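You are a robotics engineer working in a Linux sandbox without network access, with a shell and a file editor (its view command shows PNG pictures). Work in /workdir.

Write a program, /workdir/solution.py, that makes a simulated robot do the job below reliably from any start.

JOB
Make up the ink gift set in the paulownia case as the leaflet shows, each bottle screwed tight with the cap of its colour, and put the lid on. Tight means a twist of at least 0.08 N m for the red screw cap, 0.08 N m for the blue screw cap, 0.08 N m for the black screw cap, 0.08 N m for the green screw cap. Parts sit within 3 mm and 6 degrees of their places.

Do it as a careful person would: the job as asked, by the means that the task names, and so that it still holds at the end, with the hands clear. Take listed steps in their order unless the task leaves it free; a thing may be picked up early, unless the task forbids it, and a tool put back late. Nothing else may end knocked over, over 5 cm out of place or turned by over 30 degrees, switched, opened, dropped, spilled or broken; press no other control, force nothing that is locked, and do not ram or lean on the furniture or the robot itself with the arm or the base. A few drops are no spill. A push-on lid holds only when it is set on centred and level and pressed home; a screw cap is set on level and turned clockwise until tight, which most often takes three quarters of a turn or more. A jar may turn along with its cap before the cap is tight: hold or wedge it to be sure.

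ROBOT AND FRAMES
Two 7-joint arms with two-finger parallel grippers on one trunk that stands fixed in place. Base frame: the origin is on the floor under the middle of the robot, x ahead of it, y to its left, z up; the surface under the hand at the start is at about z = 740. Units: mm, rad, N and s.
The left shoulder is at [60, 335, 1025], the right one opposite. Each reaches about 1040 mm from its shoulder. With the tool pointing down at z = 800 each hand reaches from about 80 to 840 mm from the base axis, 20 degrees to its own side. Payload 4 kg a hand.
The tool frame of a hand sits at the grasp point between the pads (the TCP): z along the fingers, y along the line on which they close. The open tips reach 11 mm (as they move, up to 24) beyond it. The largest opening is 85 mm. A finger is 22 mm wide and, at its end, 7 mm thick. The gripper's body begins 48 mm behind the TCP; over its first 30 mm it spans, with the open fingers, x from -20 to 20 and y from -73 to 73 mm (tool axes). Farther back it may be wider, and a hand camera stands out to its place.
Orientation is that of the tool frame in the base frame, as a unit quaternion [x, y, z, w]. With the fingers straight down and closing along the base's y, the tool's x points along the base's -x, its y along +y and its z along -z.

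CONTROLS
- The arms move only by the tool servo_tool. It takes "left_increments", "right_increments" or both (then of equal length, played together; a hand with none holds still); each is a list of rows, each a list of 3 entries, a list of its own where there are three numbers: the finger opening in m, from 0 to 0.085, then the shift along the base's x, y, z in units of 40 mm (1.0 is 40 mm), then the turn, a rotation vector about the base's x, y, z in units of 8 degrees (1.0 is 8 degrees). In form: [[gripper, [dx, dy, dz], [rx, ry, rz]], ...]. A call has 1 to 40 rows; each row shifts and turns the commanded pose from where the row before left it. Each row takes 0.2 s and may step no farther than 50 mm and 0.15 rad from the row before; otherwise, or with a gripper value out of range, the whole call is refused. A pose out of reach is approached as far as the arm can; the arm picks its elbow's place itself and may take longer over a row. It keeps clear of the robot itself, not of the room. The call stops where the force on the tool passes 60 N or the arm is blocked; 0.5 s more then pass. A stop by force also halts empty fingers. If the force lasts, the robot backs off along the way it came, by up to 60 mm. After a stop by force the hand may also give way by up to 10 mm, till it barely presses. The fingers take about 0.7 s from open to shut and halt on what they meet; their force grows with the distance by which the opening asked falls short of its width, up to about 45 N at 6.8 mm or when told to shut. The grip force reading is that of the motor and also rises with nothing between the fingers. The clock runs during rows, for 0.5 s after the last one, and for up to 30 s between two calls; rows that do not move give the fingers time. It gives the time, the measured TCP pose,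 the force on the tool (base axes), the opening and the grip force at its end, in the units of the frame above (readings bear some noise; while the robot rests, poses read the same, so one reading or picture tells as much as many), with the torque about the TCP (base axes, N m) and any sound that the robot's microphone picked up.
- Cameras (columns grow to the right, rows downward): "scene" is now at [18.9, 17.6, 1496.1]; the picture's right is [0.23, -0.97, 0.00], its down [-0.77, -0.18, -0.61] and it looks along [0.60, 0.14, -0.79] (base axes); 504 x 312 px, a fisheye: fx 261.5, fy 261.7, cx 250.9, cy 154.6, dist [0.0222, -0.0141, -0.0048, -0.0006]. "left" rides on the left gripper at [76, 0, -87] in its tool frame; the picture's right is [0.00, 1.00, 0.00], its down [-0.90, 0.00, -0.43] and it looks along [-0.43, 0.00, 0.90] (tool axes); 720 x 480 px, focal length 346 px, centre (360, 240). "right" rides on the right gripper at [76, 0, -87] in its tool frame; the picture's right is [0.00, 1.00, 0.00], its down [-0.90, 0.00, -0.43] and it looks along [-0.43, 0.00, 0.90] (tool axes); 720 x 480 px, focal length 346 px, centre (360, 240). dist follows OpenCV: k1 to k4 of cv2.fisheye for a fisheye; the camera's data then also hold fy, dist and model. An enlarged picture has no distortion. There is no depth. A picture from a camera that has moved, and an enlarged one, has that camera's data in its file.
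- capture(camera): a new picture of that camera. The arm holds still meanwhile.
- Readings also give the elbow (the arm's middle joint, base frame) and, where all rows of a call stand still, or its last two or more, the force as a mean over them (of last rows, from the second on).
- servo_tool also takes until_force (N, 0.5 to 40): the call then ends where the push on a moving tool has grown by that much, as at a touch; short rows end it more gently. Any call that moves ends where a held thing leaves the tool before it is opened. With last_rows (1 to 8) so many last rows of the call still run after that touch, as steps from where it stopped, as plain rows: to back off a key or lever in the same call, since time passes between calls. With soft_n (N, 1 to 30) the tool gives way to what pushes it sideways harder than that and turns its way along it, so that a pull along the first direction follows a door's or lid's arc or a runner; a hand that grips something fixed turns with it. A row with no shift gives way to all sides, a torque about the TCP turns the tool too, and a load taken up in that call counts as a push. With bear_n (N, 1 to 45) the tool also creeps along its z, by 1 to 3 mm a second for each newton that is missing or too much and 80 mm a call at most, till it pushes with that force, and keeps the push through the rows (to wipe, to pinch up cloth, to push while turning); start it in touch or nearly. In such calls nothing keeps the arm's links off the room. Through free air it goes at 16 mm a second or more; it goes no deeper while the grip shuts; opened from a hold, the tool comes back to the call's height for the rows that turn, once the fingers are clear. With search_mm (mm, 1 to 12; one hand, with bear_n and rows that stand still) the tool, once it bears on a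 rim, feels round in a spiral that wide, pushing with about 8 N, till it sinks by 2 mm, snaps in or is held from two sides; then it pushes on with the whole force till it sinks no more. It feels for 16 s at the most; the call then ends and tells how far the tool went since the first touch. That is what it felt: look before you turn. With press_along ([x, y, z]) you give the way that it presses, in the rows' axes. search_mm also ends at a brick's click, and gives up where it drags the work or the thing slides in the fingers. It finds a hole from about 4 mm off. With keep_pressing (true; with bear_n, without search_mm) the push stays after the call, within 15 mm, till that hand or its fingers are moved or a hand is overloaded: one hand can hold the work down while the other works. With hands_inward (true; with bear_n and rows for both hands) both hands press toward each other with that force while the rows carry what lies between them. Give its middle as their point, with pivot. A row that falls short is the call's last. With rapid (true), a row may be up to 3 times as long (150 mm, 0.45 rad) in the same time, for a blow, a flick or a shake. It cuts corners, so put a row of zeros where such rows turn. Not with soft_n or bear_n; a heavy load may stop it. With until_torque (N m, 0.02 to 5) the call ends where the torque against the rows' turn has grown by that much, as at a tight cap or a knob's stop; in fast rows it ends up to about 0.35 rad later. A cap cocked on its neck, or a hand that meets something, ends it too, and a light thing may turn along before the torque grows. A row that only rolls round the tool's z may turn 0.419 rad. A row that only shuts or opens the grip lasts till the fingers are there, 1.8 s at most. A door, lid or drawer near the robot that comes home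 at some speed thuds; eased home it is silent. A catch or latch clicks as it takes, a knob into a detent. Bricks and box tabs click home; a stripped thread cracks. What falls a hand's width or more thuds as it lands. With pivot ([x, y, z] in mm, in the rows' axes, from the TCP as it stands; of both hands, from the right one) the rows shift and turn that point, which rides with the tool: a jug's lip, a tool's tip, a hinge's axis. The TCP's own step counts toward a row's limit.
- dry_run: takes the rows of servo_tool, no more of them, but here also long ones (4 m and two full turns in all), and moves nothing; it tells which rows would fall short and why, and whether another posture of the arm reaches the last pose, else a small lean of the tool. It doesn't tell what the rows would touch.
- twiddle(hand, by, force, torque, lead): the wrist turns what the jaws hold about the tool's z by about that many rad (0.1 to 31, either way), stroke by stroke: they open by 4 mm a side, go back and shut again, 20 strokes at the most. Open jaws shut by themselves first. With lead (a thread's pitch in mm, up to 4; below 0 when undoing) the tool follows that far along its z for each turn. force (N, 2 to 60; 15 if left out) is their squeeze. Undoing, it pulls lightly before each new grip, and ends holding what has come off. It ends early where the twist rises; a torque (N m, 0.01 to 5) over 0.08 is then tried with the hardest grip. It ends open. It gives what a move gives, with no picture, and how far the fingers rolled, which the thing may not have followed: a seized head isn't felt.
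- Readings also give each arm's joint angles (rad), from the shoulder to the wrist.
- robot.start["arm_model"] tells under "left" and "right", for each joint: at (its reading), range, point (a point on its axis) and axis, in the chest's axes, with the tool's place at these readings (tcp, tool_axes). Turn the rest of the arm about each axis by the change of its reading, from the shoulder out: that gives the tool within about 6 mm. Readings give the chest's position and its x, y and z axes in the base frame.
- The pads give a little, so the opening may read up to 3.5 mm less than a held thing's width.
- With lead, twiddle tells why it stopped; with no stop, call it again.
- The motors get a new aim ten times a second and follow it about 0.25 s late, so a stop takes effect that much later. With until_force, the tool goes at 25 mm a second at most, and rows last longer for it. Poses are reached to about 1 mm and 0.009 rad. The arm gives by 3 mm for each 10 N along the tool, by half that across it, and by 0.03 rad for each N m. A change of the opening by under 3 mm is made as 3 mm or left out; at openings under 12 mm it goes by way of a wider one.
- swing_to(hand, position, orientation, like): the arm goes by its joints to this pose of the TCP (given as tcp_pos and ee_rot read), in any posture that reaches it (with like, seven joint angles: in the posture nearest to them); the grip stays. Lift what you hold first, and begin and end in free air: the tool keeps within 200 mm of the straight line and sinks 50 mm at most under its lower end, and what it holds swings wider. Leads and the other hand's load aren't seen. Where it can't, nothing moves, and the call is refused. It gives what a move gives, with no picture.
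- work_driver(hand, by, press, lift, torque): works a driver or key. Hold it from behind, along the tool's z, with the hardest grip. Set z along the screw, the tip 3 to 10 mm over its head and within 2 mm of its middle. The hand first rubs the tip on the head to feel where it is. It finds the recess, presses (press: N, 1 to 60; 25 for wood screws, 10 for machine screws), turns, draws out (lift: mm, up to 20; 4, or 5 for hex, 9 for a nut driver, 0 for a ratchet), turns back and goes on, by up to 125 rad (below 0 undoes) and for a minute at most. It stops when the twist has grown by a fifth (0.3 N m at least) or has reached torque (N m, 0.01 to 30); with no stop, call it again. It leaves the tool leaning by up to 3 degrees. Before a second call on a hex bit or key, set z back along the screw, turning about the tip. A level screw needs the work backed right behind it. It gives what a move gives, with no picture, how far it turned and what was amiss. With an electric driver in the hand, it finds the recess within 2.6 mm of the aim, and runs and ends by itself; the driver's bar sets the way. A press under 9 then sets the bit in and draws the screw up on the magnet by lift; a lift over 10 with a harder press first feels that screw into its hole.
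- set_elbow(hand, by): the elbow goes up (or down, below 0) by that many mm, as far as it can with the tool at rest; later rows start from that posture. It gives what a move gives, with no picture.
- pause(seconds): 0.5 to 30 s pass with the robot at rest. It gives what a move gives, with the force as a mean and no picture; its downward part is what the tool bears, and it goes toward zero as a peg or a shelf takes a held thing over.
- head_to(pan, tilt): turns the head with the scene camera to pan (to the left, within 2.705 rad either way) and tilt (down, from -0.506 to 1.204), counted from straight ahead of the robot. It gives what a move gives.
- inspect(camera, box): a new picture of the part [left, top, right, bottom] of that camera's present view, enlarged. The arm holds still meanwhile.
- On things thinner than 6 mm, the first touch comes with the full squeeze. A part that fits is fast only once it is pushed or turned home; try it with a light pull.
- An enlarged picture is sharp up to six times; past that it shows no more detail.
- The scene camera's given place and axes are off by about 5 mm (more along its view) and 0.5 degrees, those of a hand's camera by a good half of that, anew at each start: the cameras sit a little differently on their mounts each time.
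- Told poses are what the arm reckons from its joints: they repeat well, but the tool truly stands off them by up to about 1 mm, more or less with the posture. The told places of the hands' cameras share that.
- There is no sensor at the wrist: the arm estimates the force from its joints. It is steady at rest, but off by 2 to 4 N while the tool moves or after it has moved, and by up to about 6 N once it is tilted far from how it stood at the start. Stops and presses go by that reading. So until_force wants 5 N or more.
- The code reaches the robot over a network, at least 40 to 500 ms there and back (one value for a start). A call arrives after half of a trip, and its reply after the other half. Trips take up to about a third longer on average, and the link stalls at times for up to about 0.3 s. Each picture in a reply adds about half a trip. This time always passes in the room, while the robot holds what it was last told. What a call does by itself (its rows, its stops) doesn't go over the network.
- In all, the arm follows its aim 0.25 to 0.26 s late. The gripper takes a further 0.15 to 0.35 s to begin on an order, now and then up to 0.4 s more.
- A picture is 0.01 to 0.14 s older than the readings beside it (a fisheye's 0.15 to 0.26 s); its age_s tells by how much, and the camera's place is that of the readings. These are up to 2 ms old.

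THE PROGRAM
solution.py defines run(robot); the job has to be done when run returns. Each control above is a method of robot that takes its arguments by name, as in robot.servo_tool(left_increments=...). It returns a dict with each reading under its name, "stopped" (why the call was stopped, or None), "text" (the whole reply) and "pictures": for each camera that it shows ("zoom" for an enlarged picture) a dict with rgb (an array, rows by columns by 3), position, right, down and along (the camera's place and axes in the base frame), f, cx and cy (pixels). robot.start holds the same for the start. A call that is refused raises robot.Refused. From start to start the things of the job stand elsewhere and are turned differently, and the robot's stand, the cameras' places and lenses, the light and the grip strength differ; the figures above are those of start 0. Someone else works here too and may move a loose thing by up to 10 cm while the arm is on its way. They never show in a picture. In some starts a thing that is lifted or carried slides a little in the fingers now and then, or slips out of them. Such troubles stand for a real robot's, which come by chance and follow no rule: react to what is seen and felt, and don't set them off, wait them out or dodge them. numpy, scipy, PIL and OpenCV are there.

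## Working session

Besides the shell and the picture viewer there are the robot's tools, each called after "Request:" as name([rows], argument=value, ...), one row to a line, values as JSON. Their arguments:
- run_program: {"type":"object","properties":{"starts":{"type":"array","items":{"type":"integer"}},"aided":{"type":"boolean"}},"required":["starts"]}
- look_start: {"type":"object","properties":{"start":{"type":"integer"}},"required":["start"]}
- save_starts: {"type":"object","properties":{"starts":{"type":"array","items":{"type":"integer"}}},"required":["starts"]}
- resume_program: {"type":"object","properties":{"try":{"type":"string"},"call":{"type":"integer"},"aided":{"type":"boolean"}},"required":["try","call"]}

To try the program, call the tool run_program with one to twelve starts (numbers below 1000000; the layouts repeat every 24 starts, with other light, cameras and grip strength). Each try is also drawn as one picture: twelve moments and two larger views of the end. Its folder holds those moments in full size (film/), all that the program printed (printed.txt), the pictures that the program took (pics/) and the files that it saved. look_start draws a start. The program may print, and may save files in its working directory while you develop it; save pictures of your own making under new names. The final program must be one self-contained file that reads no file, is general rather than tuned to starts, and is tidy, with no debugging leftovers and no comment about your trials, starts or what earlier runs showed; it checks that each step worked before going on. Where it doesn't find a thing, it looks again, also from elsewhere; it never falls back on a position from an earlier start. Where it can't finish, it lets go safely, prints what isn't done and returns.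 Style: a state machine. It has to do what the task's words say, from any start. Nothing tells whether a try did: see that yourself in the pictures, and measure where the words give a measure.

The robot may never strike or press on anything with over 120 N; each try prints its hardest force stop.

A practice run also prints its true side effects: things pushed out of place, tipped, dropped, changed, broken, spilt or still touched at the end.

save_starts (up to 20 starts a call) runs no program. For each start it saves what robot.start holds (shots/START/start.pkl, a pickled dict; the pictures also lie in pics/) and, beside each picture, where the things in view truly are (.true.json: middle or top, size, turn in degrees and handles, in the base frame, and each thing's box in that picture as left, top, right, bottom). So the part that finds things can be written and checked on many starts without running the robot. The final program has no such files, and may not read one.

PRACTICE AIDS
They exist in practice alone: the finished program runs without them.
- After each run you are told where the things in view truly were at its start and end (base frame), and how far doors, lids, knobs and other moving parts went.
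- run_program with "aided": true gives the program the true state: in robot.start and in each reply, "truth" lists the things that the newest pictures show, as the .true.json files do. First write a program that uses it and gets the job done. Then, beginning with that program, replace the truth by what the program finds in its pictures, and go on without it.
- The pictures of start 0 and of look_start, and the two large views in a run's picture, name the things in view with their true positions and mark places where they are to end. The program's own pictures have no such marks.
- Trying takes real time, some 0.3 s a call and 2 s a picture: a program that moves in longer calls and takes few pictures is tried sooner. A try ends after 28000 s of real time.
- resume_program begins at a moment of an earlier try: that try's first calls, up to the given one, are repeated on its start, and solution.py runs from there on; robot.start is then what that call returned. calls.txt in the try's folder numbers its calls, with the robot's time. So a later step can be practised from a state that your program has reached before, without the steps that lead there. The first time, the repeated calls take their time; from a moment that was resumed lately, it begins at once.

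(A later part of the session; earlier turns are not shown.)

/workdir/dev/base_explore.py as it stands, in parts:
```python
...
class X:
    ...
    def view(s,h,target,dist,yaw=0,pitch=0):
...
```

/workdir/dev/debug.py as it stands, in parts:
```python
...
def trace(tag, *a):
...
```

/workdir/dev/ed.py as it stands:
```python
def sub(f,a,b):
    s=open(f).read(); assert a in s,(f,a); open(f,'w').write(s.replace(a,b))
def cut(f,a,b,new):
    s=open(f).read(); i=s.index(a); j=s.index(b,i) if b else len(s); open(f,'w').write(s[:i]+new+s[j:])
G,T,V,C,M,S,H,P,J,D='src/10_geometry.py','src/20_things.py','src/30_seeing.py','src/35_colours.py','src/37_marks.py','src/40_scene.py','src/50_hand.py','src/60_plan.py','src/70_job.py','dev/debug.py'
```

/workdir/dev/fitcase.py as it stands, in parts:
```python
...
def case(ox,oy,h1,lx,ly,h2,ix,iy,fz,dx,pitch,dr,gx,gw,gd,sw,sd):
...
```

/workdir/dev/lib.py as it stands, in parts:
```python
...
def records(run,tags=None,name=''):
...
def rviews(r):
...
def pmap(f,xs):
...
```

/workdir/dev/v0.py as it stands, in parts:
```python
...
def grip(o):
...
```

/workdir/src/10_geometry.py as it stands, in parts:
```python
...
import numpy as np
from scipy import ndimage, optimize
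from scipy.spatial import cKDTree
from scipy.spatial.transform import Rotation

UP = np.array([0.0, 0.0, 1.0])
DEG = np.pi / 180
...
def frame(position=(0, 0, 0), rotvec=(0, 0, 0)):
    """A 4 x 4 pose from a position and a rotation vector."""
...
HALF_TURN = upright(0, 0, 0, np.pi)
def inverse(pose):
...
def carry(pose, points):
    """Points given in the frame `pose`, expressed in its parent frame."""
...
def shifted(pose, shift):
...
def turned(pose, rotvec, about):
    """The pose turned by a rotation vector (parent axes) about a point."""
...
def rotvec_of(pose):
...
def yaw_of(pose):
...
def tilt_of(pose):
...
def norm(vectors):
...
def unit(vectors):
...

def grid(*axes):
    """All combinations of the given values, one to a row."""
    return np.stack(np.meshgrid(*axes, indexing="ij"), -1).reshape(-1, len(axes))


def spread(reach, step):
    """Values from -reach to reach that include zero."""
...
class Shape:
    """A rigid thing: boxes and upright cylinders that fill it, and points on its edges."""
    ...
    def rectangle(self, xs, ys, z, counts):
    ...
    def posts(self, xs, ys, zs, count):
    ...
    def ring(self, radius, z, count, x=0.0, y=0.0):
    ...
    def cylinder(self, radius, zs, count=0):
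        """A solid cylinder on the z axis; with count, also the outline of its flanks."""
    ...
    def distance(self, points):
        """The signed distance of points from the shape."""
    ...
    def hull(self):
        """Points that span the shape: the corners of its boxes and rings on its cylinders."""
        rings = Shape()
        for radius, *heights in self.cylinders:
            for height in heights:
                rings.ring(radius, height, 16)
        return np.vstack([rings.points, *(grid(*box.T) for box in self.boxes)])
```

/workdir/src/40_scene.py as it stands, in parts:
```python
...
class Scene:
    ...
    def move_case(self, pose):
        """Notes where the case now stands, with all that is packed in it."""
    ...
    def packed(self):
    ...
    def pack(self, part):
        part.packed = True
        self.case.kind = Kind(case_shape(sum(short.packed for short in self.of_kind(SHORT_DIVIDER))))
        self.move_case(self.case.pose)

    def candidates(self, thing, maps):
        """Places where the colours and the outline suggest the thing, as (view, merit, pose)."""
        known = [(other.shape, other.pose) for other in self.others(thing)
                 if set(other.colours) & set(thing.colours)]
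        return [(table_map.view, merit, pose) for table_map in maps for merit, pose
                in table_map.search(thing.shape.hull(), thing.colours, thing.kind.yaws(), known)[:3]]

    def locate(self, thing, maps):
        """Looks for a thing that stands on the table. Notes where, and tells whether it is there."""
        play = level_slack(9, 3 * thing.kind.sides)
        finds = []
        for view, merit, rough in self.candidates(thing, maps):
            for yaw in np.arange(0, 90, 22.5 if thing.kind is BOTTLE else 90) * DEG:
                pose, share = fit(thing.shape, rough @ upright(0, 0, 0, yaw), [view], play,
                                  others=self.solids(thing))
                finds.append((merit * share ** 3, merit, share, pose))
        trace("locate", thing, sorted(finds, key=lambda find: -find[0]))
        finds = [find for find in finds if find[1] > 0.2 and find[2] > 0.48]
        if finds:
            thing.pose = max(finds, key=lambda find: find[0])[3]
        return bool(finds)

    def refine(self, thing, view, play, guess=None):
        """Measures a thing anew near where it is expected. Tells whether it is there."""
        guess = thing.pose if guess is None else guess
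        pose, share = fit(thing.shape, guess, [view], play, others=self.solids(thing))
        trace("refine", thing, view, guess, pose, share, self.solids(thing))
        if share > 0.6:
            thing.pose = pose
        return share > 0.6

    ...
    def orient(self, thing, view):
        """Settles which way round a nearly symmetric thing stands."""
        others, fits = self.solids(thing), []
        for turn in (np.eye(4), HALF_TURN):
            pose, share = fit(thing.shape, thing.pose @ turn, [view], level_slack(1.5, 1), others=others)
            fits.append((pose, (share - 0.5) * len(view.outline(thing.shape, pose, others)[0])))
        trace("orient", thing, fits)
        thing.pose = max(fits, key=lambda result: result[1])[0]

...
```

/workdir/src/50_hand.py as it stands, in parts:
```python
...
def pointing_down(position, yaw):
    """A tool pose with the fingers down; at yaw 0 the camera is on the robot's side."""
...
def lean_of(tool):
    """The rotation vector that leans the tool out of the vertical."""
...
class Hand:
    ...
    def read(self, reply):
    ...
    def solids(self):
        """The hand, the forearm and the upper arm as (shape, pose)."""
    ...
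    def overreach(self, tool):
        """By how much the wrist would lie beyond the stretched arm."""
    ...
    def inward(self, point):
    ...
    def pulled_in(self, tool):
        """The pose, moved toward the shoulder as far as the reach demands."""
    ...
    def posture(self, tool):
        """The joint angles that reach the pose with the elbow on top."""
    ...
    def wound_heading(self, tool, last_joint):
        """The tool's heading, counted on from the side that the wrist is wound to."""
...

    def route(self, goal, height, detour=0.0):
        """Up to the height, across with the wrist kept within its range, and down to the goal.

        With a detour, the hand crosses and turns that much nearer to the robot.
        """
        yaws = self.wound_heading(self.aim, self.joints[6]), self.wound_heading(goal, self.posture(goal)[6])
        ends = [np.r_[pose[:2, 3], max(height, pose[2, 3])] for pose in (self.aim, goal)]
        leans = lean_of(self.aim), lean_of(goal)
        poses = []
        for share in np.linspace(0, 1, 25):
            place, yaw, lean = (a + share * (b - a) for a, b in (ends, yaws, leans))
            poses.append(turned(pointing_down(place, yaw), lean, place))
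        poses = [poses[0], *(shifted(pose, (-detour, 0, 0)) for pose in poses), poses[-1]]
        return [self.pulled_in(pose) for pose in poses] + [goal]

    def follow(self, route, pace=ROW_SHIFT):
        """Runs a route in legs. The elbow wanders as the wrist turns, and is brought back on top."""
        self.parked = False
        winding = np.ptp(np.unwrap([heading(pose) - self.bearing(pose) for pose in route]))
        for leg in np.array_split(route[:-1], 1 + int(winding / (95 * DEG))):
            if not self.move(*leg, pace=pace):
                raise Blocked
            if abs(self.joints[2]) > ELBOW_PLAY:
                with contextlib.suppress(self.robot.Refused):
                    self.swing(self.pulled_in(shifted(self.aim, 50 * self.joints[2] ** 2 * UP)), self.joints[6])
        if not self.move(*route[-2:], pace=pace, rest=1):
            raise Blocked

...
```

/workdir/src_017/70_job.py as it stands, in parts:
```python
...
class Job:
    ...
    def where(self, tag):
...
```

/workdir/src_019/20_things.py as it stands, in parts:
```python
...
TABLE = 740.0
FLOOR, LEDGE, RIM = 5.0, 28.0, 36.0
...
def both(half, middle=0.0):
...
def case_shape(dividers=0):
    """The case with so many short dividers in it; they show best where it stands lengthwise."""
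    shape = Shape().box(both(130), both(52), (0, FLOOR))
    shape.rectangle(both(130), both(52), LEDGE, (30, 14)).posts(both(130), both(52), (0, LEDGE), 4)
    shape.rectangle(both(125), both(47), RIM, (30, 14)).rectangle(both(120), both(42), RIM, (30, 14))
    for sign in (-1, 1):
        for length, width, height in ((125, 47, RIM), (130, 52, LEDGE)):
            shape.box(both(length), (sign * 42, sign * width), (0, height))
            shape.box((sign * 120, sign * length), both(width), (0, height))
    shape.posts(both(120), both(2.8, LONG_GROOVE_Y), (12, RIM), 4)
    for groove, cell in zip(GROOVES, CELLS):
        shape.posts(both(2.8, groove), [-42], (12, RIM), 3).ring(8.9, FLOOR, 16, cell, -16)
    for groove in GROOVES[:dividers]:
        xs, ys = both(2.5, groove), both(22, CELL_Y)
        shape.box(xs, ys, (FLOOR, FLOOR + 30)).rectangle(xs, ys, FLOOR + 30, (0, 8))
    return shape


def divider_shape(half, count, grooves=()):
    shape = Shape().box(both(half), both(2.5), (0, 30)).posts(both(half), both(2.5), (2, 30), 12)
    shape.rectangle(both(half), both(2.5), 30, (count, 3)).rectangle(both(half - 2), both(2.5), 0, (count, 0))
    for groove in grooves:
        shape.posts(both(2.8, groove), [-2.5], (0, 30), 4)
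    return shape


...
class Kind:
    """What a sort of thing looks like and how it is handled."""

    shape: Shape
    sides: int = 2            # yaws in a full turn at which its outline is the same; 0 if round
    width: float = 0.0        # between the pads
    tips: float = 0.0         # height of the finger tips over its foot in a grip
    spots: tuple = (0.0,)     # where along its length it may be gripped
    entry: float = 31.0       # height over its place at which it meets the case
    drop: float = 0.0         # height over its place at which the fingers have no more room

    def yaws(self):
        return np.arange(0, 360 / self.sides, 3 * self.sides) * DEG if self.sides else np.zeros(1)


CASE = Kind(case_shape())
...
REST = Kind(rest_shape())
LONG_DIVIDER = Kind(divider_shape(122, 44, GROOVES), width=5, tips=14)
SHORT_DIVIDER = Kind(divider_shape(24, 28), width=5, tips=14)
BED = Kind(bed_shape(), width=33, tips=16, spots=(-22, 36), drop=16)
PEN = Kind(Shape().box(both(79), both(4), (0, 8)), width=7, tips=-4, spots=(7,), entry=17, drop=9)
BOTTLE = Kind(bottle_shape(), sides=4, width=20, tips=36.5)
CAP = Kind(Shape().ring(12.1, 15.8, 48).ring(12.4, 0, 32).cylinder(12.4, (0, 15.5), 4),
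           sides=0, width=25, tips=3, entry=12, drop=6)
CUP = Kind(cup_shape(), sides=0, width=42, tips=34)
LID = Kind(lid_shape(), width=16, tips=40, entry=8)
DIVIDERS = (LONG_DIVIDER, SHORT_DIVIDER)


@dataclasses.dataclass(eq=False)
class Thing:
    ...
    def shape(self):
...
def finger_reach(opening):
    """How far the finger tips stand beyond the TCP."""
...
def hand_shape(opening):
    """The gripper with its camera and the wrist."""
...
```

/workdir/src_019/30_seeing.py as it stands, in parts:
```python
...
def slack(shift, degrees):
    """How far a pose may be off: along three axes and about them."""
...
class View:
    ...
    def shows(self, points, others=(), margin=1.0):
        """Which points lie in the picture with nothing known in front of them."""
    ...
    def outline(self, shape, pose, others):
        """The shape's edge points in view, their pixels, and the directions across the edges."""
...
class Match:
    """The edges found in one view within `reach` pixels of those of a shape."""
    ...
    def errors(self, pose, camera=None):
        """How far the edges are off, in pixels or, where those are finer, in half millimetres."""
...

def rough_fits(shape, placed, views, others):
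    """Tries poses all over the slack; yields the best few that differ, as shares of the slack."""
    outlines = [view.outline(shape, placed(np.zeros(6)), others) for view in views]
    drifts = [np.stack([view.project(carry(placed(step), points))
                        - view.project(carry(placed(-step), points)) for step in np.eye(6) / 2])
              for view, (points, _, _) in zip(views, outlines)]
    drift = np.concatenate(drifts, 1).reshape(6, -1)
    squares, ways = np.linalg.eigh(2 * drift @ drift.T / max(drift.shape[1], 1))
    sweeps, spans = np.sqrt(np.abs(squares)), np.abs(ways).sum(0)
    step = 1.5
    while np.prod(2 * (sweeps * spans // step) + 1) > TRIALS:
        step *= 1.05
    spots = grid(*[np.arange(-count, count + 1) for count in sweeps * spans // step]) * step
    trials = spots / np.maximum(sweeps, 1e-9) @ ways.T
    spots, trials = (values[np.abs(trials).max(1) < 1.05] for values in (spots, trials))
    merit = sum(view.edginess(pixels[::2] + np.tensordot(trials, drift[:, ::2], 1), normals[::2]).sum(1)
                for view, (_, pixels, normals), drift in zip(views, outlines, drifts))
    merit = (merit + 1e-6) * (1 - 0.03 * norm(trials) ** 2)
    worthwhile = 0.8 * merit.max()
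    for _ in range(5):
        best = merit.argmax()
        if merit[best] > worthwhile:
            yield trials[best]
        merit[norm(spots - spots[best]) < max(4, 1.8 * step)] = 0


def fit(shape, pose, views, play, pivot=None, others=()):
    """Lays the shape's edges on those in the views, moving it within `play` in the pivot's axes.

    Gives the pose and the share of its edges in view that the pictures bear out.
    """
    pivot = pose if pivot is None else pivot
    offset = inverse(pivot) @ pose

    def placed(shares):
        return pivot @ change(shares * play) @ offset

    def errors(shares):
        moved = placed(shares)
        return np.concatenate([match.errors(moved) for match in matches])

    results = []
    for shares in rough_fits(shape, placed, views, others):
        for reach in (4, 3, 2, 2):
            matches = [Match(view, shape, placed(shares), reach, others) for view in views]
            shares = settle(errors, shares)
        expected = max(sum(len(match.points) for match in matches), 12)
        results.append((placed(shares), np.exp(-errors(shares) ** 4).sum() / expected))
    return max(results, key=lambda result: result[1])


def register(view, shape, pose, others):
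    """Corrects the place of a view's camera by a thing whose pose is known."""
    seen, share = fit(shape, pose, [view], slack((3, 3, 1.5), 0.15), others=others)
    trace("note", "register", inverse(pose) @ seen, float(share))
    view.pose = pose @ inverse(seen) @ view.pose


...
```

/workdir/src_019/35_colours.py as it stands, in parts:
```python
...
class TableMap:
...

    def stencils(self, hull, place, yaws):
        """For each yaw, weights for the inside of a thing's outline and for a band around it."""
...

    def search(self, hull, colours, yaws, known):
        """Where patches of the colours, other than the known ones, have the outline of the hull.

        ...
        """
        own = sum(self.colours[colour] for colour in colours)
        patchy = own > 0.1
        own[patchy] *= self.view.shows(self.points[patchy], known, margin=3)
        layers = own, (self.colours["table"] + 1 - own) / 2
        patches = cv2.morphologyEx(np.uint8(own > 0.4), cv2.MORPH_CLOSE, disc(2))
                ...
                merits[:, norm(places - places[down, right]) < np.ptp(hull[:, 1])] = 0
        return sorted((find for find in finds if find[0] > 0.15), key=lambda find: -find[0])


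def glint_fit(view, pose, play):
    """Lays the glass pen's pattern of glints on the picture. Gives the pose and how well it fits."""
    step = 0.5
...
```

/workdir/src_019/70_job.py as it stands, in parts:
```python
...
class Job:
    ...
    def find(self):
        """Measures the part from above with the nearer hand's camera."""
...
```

```bash
cd /workdir && cat > dev/t_ends.py <<'E'
exec(open('/workdir/dev/lib.py').read())
ENDS=Shape().posts(both(130),both(52),(0,LEDGE),10).rectangle(both(130),both(52),LEDGE,(0,7)).rectangle(both(130),both(52),0,(0,7)); ENDS.boxes=CASE.shape.boxes
def support(shape,pose,views,others):
    ms=[Match(v,shape,pose,2,others) for v in views]
    n=sum(len(m.points) for m in ms); return sum(np.exp(-m.errors(pose)**4).sum() for m in ms)/max(n,12),n
def one(run):
    out=[]; R=records(run,['anchor','inhand','seated'])
    for a,r in zip(R,R[1:]):
        if a['tag']!='anchor' or r['tag']=='anchor' or a['views'][0][0]!=r['views'][0][0]: continue
        v=rviews(r); row=[]
        for vs in (v,v[1:]):
            s,n=support(ENDS,a['pose'],vs,a['others'])
            wrong=max(support(ENDS,a['pose']@frame((d,0,0)),vs,a['others'])[0] for d in (-98,-70,-49,-25,-10,10,25,49,70,98))
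            row+=[s,n,wrong]
        out.append(row)
    h=np.array(out)
    return run+''.join(' | ends %s n %d wrong %s'%(np.sort(h[:,k])[[0,1,len(h)//2]],h[:,k+1].min(),np.sort(h[:,k+2])[[-1,-2,len(h)//2]]) for k in (0,3))
print('\n'.join(pmap(one,[os.path.basename(r) for r in sorted(glob.glob('runs/019*'))])))
E
export OMP_NUM_THREADS=1 OPENBLAS_NUM_THREADS=1; time python3 dev/t_ends.py; grep -h "  rough" runs/019*/log.txt | awk '{print $2}' | sort -n | head -20 | tr '\n' ' '; echo; grep -h "  register" runs/019*/log.txt | awk '{print $NF}' | sort -n | head -20 | tr '\n' ' '
```

```text
019_start10 | ends [0.65 0.82 0.96] n 19 wrong [0.47 0.45 0.26] | ends [0.94 0.96 0.99] n 14 wrong [0.2  0.17 0.08]
019_start11 | ends [0.8  0.84 0.93] n 17 wrong [0.51 0.5  0.25] | ends [0.94 0.95 0.99] n 17 wrong [0.29 0.26 0.17]
019_start12 | ends [0.91 0.98 0.99] n 19 wrong [0.39 0.23 0.18] | ends [0.98 0.98 0.99] n 17 wrong [0.39 0.3  0.23]
019_start15 | ends [0.79 0.87 0.99] n 27 wrong [0.54 0.52 0.27] | ends [0.97 0.97 1.  ] n 17 wrong [0.34 0.32 0.17]
019_start17 | ends [0.79 0.8  0.9 ] n 19 wrong [0.53 0.52 0.27] | ends [0.91 0.92 0.99] n 14 wrong [0.32 0.28 0.13]
019_start19 | ends [0.83 0.84 0.95] n 18 wrong [0.45 0.43 0.25] | ends [0.93 0.95 0.99] n 14 wrong [0.15 0.15 0.07]
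019_start20 | ends [0.8  0.82 0.96] n 21 wrong [0.48 0.47 0.28] | ends [0.85 0.94 1.  ] n 15 wrong [0.15 0.14 0.06]
019_start21 | ends [0.83 0.85 0.96] n 17 wrong [0.48 0.47 0.24] | ends [0.93 0.94 0.99] n 17 wrong [0.34 0.28 0.12]
019_start22 | ends [0.79 0.88 0.98] n 17 wrong [0.47 0.39 0.23] | ends [0.97 0.97 1.  ] n 14 wrong [0.15 0.12 0.06]
019_start23 | ends [0.68 0.76 0.94] n 17 wrong [0.45 0.43 0.26] | ends [0.96 0.97 1.  ] n 14 wrong [0.2  0.18 0.06]
019_start8 | ends [0.8  0.85 0.95] n 21 wrong [0.55 0.49 0.27] | ends [0.97 0.99 1.  ] n 17 wrong [0.3  0.27 0.13]
019_start9 | ends [0.72 0.78 0.91] n 20 wrong [0.5  0.47 0.27] | ends [0.93 0.94 0.98] n 17 wrong [0.47 0.39 0.19]
0.54 0.61 0.67 0.68 0.70 0.71 0.74 0.74 0.75 0.76 0.76 0.78 0.78 0.78 0.79 0.79 0.79 0.79 0.79 0.79 
0.82 0.83 0.83 0.83 0.84 0.84 0.84 0.84 0.84 0.84 0.85 0.85 0.85 0.85 0.85 0.86 0.86 0.86 0.86 0.86 
real	0m33.754s
user	1m2.932s
sys	0m1.071s
```

```bash
cd /workdir && python3 - <<'E'
exec(open('dev/ed.py').read())
# geometry
sub(G,"from scipy import ndimage, optimize\nfrom scipy.spatial import cKDTree\n","from scipy.spatial import ConvexHull, cKDTree\n")
sub(G,'''        return np.vstack([rings.points, *(grid(*box.T) for box in self.boxes)])
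''','''        return np.vstack([rings.points, *(grid(*box.T) for box in self.boxes)])

    def filling(self, step):
        """The hull, and points all through the boxes that are at most a step apart."""
        return np.vstack([self.hull(), *(grid(*(spread(size / 2, step) for size in box[1] - box[0])) + box.mean(0)
                                         for box in self.boxes)])

    def middle(self):
        hull = self.hull()
        return (hull.min(0) + hull.max(0)) / 2
''')
sub(G,'''def grid(*axes):''','''def axes_from(y_axis, z_side):
    """The turn, as a pose, with that y axis and with its z axis toward that side."""
    y_axis = unit(y_axis)
    x_axis = unit(np.cross(y_axis, z_side))
    return frame(rotvec=rotvec_of(np.c_[x_axis, y_axis, np.cross(x_axis, y_axis)]))


def grid(*axes):''')
# things
sub(T,'''    shape = Shape().box(both(130), both(52), (0, FLOOR))
''','''    shape = Shape().box(both(130), both(52), (0, FLOOR)).rectangle(both(130), both(52), 0, (20, 8))
''')
sub(T,'''def divider_shape(''','''def case_ends():
    """The edges that tell where the case stands lengthwise."""
    return Shape().box(both(130), both(52), (0, LEDGE), (0, 7, 10)).box(both(125), both(47), (0, RIM))


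def divider_shape(''')
sub(T,'''    drop: float = 0.0         # height over its place at which the fingers have no more room
''','''    drop: float = 0.0         # height over its place at which the fingers have no more room
    waist: tuple = (0, 0, 15)  # where it is gripped when it has fallen over, leaving room for the other hand
''')
sub(T,"GROOVES), width=5, tips=14)","GROOVES), width=5, tips=14, waist=(49, 0, 15))")
sub(T,"spots=(-22, 36), drop=16)","spots=(-22, 36), drop=16, waist=(40, 0, 12))")
sub(T,'''CAP = Kind(Shape().ring(12.1, 15.8, 48).ring(12.4, 0, 32).cylinder(12.4, (0, 15.5), 4),
           sides=0, width=25, tips=3, entry=12, drop=6)''','''CAP = Kind(Shape().ring(12.1, 15.8, 48).ring(12.4, 0, 32).ring(10, 0, 48).cylinder(12.4, (0, 15.5), 4),
           sides=0, width=25, tips=3, entry=12, drop=6, waist=(0, 0, -2))''')
# seeing
sub(V,'''def rough_fits(''','''def borne_out(matches, pose):
    """The share of the edges in view that the pictures show at this pose."""
    agreement = sum(np.exp(-match.errors(pose) ** 4).sum() for match in matches)
    return agreement / max(sum(len(match.points) for match in matches), 12)


def rough_fits(''')
sub(V,'''        expected = max(sum(len(match.points) for match in matches), 12)
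        results.append((placed(shares), np.exp(-errors(shares) ** 4).sum() / expected))
''','''        results.append((placed(shares), borne_out(matches, placed(shares))))
''')
sub(V,'''def register(''','''def weight_of(shape, pose, share, views, others):
    """How many more of the edges in view speak for a fitted pose than against it."""
    return (2 * share - 1) * sum(len(view.outline(shape, pose, others)[0]) for view in views)


def register(''')
# colours
sub(C,'''        own = sum(self.colours[colour] for colour in colours)
        patchy = own > 0.1
        own[patchy] *= self.view.shows(self.points[patchy], known, margin=3)
''','''        own = self.patches(colours, known)
''')
sub(C,'''    def stencils(self''','''    def patches(self, colours, known):
        """How surely each spot has one of the colours and shows none of the known things."""
        own = sum(self.colours[colour] for colour in colours)
        patchy = own > 0.1
        own[patchy] *= self.view.shows(self.points[patchy], known, margin=3)
        return own

    def behind(self, layer, points):
        """A layer's values where the lines of sight through the points meet the table."""
        eye = self.view.eye
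        spots = eye[:2] + (points[..., :2] - eye[:2]) * (eye[2] - TABLE) / np.maximum(eye[2] - points[..., 2:], 1)
        cells = (spots - self.points[0, 0, :2]) / self.STEP
        return cv2.remap(layer, np.float32(cells[..., 1]), np.float32(cells[..., 0]), cv2.INTER_LINEAR)

    def stencils(self''')
sub(C,"find[0] > 0.15), key","find[0] > 0.1), key")
sub(C,'''def glint_fit(''','''class Silhouette:
    """Judges any pose of a thing by how its outline covers patches of its colours, and spares the table."""

    def __init__(self, shape, colours, maps, known):
        self.maps, self.middle, self.random = maps, shape.middle(), np.random.default_rng(0)
        self.gains = [table_map.patches(colours, known) - 0.7 * table_map.colours["table"] for table_map in maps]
        hull = ConvexHull(shape.hull() - self.middle)
        corners = hull.points[hull.simplices]
        areas = np.cumsum(norm(np.cross(corners[:, 1] - corners[:, 0], corners[:, 2] - corners[:, 0])))
        faces = np.searchsorted(areas, (np.arange(200) + 0.5) / 200 * areas[-1])
        self.points = np.einsum("ij,ijk->ik", self.random.dirichlet((1, 1, 1), len(faces)), corners[faces])
        self.normals = hull.equations[faces, :3]

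    def merits(self, places, turns):
        """Near 1 for each view that a pose fits. Places are of the middle, and get lifted out of the table."""
        offsets = self.points @ turns.inv().as_matrix()
        places[:, 2] = np.maximum(places[:, 2], TABLE - offsets[..., 2].min(1))
        merits = -(places[:, 2] - TABLE) / 1000
        for table_map, gain in zip(self.maps, self.gains):
            facing = np.abs(turns.apply(unit(table_map.view.eye - places), inverse=True) @ self.normals.T)
            merits += 2 * (facing * (table_map.behind(gain, places[:, None] + offsets) - 0.1)).mean(1)
        return merits

    def seeds(self, near, radius, count):
        """Places on the lines of sight to the patches around a point."""
        places = []
        for table_map, gain in zip(self.maps, self.gains):
            spots = table_map.points[(gain > 0.4) & (norm(table_map.points[..., :2] - near[:2]) < radius)]
            if len(spots):
                spots = self.random.choice(spots, count // len(self.maps))
                rays = table_map.view.eye - spots
                places.append(spots + rays / rays[:, 2:] * self.random.uniform(-10, 50, (len(spots), 1)))
        return np.vstack([near, *places])

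    def best_poses(self, near, radius):
        """Climbs to the best pose around a point. Gives it, and those tipped over that look alike, with merits."""
        places = self.seeds(near, radius, 12000)
        angles = self.random.uniform(-np.pi, np.pi, (len(places), 3))
        sizes = np.ptp(self.points, axis=0)
        turns = Rotation.from_euler("ZYX", angles * (1, min(0.5, 20 / sizes[0]), 1))
        levers = np.sqrt(sizes @ sizes - sizes ** 2) / 2
        merits = self.merits(places, turns)
        for step, climbers in zip(np.geomspace(8, 0.5, 30), np.geomspace(300, 10, 30).astype(int)):
            parents = np.repeat(np.argsort(-merits)[:climbers], 1500 // climbers).reshape(-1, 1500 // climbers)
            moves = self.random.normal(0, step, (*parents.shape, 6)) * self.random.integers(0, 2, (*parents.shape, 6))
            moves[:, 0] = 0
            places = (places[parents] + moves[..., :3]).reshape(-1, 3)
            turns = turns[parents.ravel()] * Rotation.from_rotvec(moves[..., 3:].reshape(-1, 3) / levers)
            merits = self.merits(places, turns).reshape(parents.shape)
            best = merits.argmax(1) + np.arange(len(parents)) * parents.shape[1]
            places, turns, merits = places[best], turns[best], merits.max(1)
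        tips = Rotation.create_group("O")
        places, turns = np.tile(places[merits.argmax()], (len(tips), 1)), turns[merits.argmax()] * tips
        merits, poses = self.merits(places, turns), {}
        for index in np.argsort(-merits):
            pose = frame(places[index], turns[index].as_rotvec()) @ frame(-self.middle)
            poses.setdefault(tuple(np.rint(tips[index].apply(UP))), (pose, merits[index]))
        return [(pose, merit) for pose, merit in poses.values() if merit > max(0.1, 0.6 * merits.max())]


def glint_fit(''')
# scene
sub(S,'''        self.move_case(self.case.pose)

    def candidates''','''        self.case.colours = tuple({*self.case.colours, *part.colours})
        self.move_case(self.case.pose)

    def alike(self, thing):
        """The other things that have a colour of this one, as solids."""
        return [(other.shape, other.pose) for other in self.others(thing) if set(other.colours) & set(thing.colours)]

    def candidates''')
cut(S,'''        known = [(other.shape, other.pose) for other in self.others(thing)
''','''    def locate(''','''        return [(table_map.view, merit, pose) for table_map in maps for merit, pose
                in table_map.search(thing.shape.hull(), thing.colours, thing.kind.yaws(), self.alike(thing))[:3]]

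''')
sub(S,"if find[1] > 0.2 and find[2] > 0.48]","if find[1] * find[2] > 0.12 and find[2] > 0.48]")
sub(S,'''    def refine(self''','''    def locate_case(self, maps):
        """Looks for the case after it was moved, with all that is packed in it."""
        former = self.case.pose
        for part in self.packed():
            part.pose = None
        found = self.locate(self.case, maps)
        self.move_case(min((self.case.pose, self.case.pose @ HALF_TURN),
                           key=lambda pose: abs(yaw_of(inverse(former) @ pose))))
        return found

    def spot(self, thing, maps):
        """Looks anywhere for a patch that could be the thing, however it lies."""
        poses = Silhouette(thing.shape, thing.colours, maps, self.alike(thing)).best_poses(self.case.position, 650)
        trace("note", "spot", *[float(merit) for _, merit in poses], *[pose for pose, _ in poses[:1]])
        if poses:
            thing.pose = poses[0][0]
        return bool(poses)

    def examine(self, thing, maps):
        """Finds how a thing lies, near where it is expected, from views of it from several sides."""
        shape, others, views = thing.shape, self.solids(thing), [table_map.view for table_map in maps]
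        sizes = np.ptp(shape.hull(), axis=0)
        play = slack(4, np.minimum(8 / np.sqrt(sizes @ sizes - sizes ** 2) / DEG, 12))
        finds = []
        for pose, _ in Silhouette(shape, thing.colours, maps, self.alike(thing)).best_poses(thing.position, 220):
            for _ in range(2):
                pose, share = fit(shape, pose, views, play, pose @ frame(shape.middle()), others)
            finds.append((weight_of(shape, pose, share, views, others), pose))
        trace("examine", thing, views, finds, others, self.alike(thing))
        weight, pose = max(finds, key=lambda find: find[0], default=(0, None))
        if weight > 0:
            thing.pose = pose @ UPSIDE_DOWN if thing.kind in DIVIDERS and pose[2, 2] < 0 else pose
        return weight > 0

    def refine(self''')
sub(S,"fits.append((pose, (share - 0.5) * len(view.outline(thing.shape, pose, others)[0])))","fits.append((pose, weight_of(thing.shape, pose, share, [view], others)))")
sub(T,"DIVIDERS = (LONG_DIVIDER, SHORT_DIVIDER)\n","DIVIDERS = (LONG_DIVIDER, SHORT_DIVIDER)\nUPSIDE_DOWN = frame((0, 0, 30), (0, np.pi, 0))  # leaves a divider the same\n")
# hand
cut(H,"    def route(self","    def follow(self",'''    def route(self, goal, height):
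        """Up to the height, across with the wrist kept within its range, and down to the goal."""
        yaws = self.wound_heading(self.aim, self.joints[6]), self.wound_heading(goal, self.posture(goal)[6])
        ends = [np.r_[pose[:2, 3], max(height, pose[2, 3])] for pose in (self.aim, goal)]
        leans = lean_of(self.aim), lean_of(goal)
        poses = []
        for share in np.linspace(0, 1, 25):
            place, yaw, lean = (a + share * (b - a) for a, b in (ends, yaws, leans))
            poses.append(self.pulled_in(turned(pointing_down(place, yaw), lean, place)))
        return [*poses, goal]

''')
E
cat > src/60_plan.py <<'E'
# ---------------------------------------------------------------- planning

CARRY_HEIGHT = TABLE + 72
MEETING_HEIGHT = TABLE + 170
PINCH = 6.0
FINGER_ROOM = 16.0
FALLEN = 35 * DEG
LEANS = sorted(grid(spread(24, 3), spread(14, 1)) * DEG, key=lambda lean: norm(lean * (1, 4)))


@dataclasses.dataclass
class Grasp:
    hand: Hand
    tool: np.ndarray      # the tool as the fingers close
    hold: np.ndarray      # the thing in the tool frame once it is lifted
    width: float          # between the pads
    direct: bool = False  # whether the thing can go into the case without a new grip


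def clearance(shape, pose, things):
    """The gap between a shape and the nearest of the things."""
    points = np.vstack([carry(thing.pose, np.vstack([thing.shape.points, thing.shape.hull()]))
                        for thing in things] + [np.zeros((0, 3))])
    return shape.distance(carry(inverse(pose), points)).min(initial=100)


def leaned_into_reach(hand, tool, about):
    """The pose, leaned about a point toward the shoulder until the arm reaches it."""
    axis = np.cross(UP, hand.inward(about))
    for degrees in range(0, 42, 2):
        pose = turned(tool, axis * degrees * DEG, about)
        if hand.overreach(pose) <= 0:
            break
    return hand.pulled_in(pose)


def viewpoint(hand, point, yaw, height=175.0):
    """A tool pose from which the camera sees the point clear of the fingers."""
    tool = pointing_down((*point[:2], TABLE + height), yaw) @ frame((20, 0, 0))
    return leaned_into_reach(hand, tool, point)


def usual_grip(kind, spot, yaw, pitch=0.0, roll=0.0):
    """The tool in the frame of a thing as it takes it from above, and the thing in the tool once lifted."""
    pinch = pointing_down((spot, 0, kind.tips + PINCH + 11 * (abs(pitch) + abs(roll))), yaw)
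    pitched = frame(rotvec=(0, pitch, 0)) @ frame((0, 0, PINCH - finger_reach(kind.width)))
    return pinch @ frame(rotvec=(roll, 0, 0)) @ pitched, inverse(pinch @ pitched)


def usual_places(kind):
    return itertools.product(kind.spots, np.arange(0, 360, 180 if kind.sides == 2 else 15) * DEG)


def reaches_place(hand, thing, hold, case):
    return hand.overreach(shifted(case @ thing.place, (thing.kind.entry + 8) * UP) @ inverse(hold)) <= 0


def grasps_at(hand, thing, spot, yaw, case):
    """The grasp with the least lean that the hand reaches; for a long thing also one that reaches its place."""
    kind, grasps = thing.kind, []
    for pitch, roll in LEANS:
        tool, hold = usual_grip(kind, spot, yaw, pitch, roll)
        short_by = hand.overreach(shifted(thing.pose @ tool, 20 * UP))
        if short_by > 130 and not (pitch or roll):
            break
        if short_by > 0:
            continue
        reaches = reaches_place(hand, thing, hold, case)
        if reaches or not grasps:
            steady = kind.width < 15 or bool(grasps) or not (pitch or roll)
            grasps.append(Grasp(hand, thing.pose @ tool, hold, kind.width, reaches and steady))
        if reaches or kind not in (LONG_DIVIDER, BED, PEN, LID):
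            break
    return grasps


def grasps_across(hand, thing):
    """Grasps from above at the waist of a thing that has fallen over."""
    hull, waist = thing.shape.hull(), carry(thing.pose, thing.kind.waist)
    height = waist[2] - carry(thing.pose, hull)[:, 2].min()
    yaws = np.arange(0, 360, 90 if thing.kind.sides else 10) * DEG
    axes = [*np.c_[np.cos(yaws), np.sin(yaws), 0 * yaws], *([UP, -UP] if thing.kind.sides == 2 else [])]
    for axis, pitch in itertools.product(axes, spread(24, 6) * DEG):
        width, across = np.ptp(hull @ axis), thing.pose[:3, :3] @ axis
        if width > 60 or abs(across[2]) > np.sin(FALLEN):
            continue
        across[2] *= abs(across[2]) > 0.15
        turn = axes_from(across, -UP) @ frame(rotvec=(0, pitch, 0))
        bite = min(PINCH, height - 1 - np.abs(turn[2, :2]) @ (11, width / 2 + 15))
        tool = frame(waist) @ turn @ frame((0, 0, bite - finger_reach(width)))
        if bite > -2 and hand.overreach(shifted(tool, 20 * UP)) <= 0:
            hold = inverse(tool) @ thing.pose
            squaring = np.cross(hold[:3, :3] @ axis, (0, 1, 0))
            yield Grasp(hand, tool, turned(hold, squaring, carry(hold, thing.kind.waist)), width)


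def plan_grasp(scene, hands, thing):
    """The grasp that keeps clear of the neighbours, leans least and needs no second grip."""
    kind = thing.kind
    if tilt_of(thing.pose) > FALLEN:
        neighbours = scene.others(thing)
        grasps = [grasp for hand in hands for grasp in grasps_across(hand, thing)]
    else:
        neighbours = scene.others(thing, scene.rest if kind is PEN else None, scene.rack if kind in DIVIDERS else None)
        grasps = [grasp for hand in hands for spot, yaw in usual_places(kind)
                  for grasp in grasps_at(hand, thing, spot, yaw, scene.case.pose)]

    def cost(grasp):
        roll, pitch, _ = lean_of(grasp.tool) @ grasp.tool[:3, :3] / DEG
        last_joint = grasp.hand.posture(grasp.tool)[6]
        return (max(0.0, 12 - clearance(hand_shape(grasp.width + FINGER_ROOM), grasp.tool, neighbours)) ** 2 / 8
                + abs(pitch) / 4 + abs(roll) + (0 if grasp.direct else 30 if kind.width < 10 else 7)
                + grasp.hand.overreach(grasp.tool) / 100
                + abs(last_joint - (0 if kind.sides == 2 else 2.4)) / 10 + (abs(last_joint) > 2.9))

    return min(grasps, key=cost, default=None)


def plan_handover(scene, giver, thing, held):
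    """Where one hand offers a thing that it holds anyhow, and how the other takes it in the usual grip."""
    kind, taker, giving = thing.kind, giver.other, inverse(held)
    in_the_way, shape = hand_shape(giver.opening + 8).filling(8), hand_shape(kind.width + FINGER_ROOM)
    meeting = np.r_[free_spot(scene, thing, np.eye(4))[:2, 3].clip((420, -60), (500, 60)), MEETING_HEIGHT]
    ways_up = (np.eye(4), UPSIDE_DOWN) if kind in DIVIDERS else (np.eye(4),)
    plans = []
    for (spot, yaw), way_up, shallower in itertools.product(usual_places(kind), ways_up, (0, 4, 8)):
        hold = frame((0, 0, shallower)) @ usual_grip(kind, spot, yaw)[1]
        taking = way_up @ inverse(hold)
        gap = shape.distance(carry(inverse(taking) @ giving, in_the_way)).min()
        if gap > 1.8:
            both_hands = giving[:3] + taking[:3]
            level = axes_from(giver.side * (taking - giving)[:3, 2], 0.05 * giving[:3, 0] - both_hands[:, 2])
            pose = frame(meeting) @ inverse(level)
            direct = kind in DIVIDERS and not shallower and reaches_place(taker, thing, hold, scene.case.pose)
            plans.append((min(gap, 8) - shallower, pose @ giving, Grasp(taker, pose @ taking, hold, kind.width, direct)))
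    return max(plans, key=lambda plan: plan[0] - abs(taker.posture(plan[2].tool)[6]) / 10, default=[None] * 3)[1:]


def free_spot(scene, thing, turn):
    """A pose on the bare table, within easy reach of both hands, to set a thing down turned so."""
    turn = frame(rotvec=rotvec_of(turn))
    level = TABLE - carry(turn, thing.shape.hull())[:, 2].min()
    poses = [shifted(turn, place) for place in grid(range(290, 480, 20), spread(200, 20), [level])]
    return max(poses, key=lambda pose: min(clearance(thing.shape, pose, scene.others(thing)), 50)
               - norm(pose[:2, 3] - (430, 0)) / 20)


def bent_routes(scene, hand, route, thing, hold):
    """Yields the route bent sideways, the best first: short, and over bare table in case a held thing falls."""
    *poses, goal = route
    share = np.linspace(0, 1, len(poses))
    bends = grid(*[spread(300, 100)] * 4).reshape(-1, 2, 2)
    shifts = 3 * np.c_[share * (1 - share) ** 2, share ** 2 * (1 - share)] @ bends
    paths = np.array(poses)[:, :2, 3] + shifts
    risks = 5.0 * ((paths[..., 0] < 300) | (np.abs(paths[..., 1]) > 540) | (norm(paths - hand.shoulder[:2]) > 710))
    if hold is not None:
        length, width, _ = np.ptp(thing.shape.hull(), axis=0)
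        spine = grid(spread(max(length - width, 0) / 2, 50), [0], [0])
        under = np.array([carry(pose @ hold, spine)[:, :2] for pose in poses]) + shifts[:, :, None]
        clutter = np.vstack([carry(other.pose, other.shape.filling(15)) for other in scene.others(thing)])
        gaps = cKDTree(clutter[:, :2]).query(under, distance_upper_bound=100)[0].min(2) - width / 2
        risks += np.clip(1 - gaps / 30, 0, 1)
    costs = (norm(np.diff(paths, axis=1)) * (1 + 2.5 * (risks[:, 1:] + risks[:, :-1]))).sum(1)
    costs += norm(bends).sum(1) / 20
    for nearer in (-600, 200, 400, 600):
        best = np.where(bends[:, :, 0].sum(1) <= -nearer, costs, np.inf).argmin()
        yield [hand.pulled_in(shifted(pose, (*shift, 0))) for pose, shift in zip(poses, shifts[best])] + [goal]


E
```

```text
(no output)
```

```bash
cd /workdir && diff -q src src_019; grep -n "def " src/60_plan.py src/50_hand.py | tr '\n' ' ' | cut -c1-3500
```

```text
Files src/10_geometry.py and src_019/10_geometry.py differ
Files src/20_things.py and src_019/20_things.py differ
Files src/30_seeing.py and src_019/30_seeing.py differ
Files src/35_colours.py and src_019/35_colours.py differ
Files src/40_scene.py and src_019/40_scene.py differ
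Files src/50_hand.py and src_019/50_hand.py differ
Files src/60_plan.py and src_019/60_plan.py differ
src/60_plan.py:20:def clearance(shape, pose, things): src/60_plan.py:27:def leaned_into_reach(hand, tool, about): src/60_plan.py:37:def viewpoint(hand, point, yaw, height=175.0): src/60_plan.py:43:def usual_grip(kind, spot, yaw, pitch=0.0, roll=0.0): src/60_plan.py:50:def usual_places(kind): src/60_plan.py:54:def reaches_place(hand, thing, hold, case): src/60_plan.py:58:def grasps_at(hand, thing, spot, yaw, case): src/60_plan.py:77:def grasps_across(hand, thing): src/60_plan.py:97:def plan_grasp(scene, hands, thing): src/60_plan.py:108:    def cost(grasp): src/60_plan.py:119:def plan_handover(scene, giver, thing, held): src/60_plan.py:139:def free_spot(scene, thing, turn): src/60_plan.py:148:def bent_routes(scene, hand, route, thing, hold): src/50_hand.py:12:def pointing_down(position, yaw): src/50_hand.py:17:def heading(tool): src/50_hand.py:21:def lean_of(tool): src/50_hand.py:26:def between(start, end, share): src/50_hand.py:32:def paced(poses, pace, turn=ROW_TURN): src/50_hand.py:63:    def __init__(self, robot, name): src/50_hand.py:73:    def read(self, reply): src/50_hand.py:82:    def solids(self): src/50_hand.py:90:    def overreach(self, tool): src/50_hand.py:94:    def inward(self, point): src/50_hand.py:97:    def pulled_in(self, tool): src/50_hand.py:103:    def bearing(self, tool): src/50_hand.py:107:    def posture(self, tool): src/50_hand.py:116:    def wound_heading(self, tool, last_joint): src/50_hand.py:121:    def wound_back(self, tool): src/50_hand.py:125:    def room_clockwise(self): src/50_hand.py:128:    def take_in(self, reply): src/50_hand.py:140:    def play(self, poses, **options): src/50_hand.py:155:    def swing(self, goal, last_joint=None):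 src/50_hand.py:167:    def move(self, *poses, pace=ROW_SHIFT, rest=0, **options): src/50_hand.py:171:    def move_exactly(self, goal, pace=12): src/50_hand.py:181:    def make_up_error(self): src/50_hand.py:185:    def look(self, box=None): src/50_hand.py:193:    def close_on(self, width): src/50_hand.py:200:    def open_to(self, opening): src/50_hand.py:204:    def route(self, goal, height): src/50_hand.py:215:    def follow(self, route, pace=ROW_SHIFT): src/50_hand.py:228:    def park(self): src/50_hand.py:241:    def __init__(self, robot, hands): src/50_hand.py:245:    def look(self, point, span): 
```

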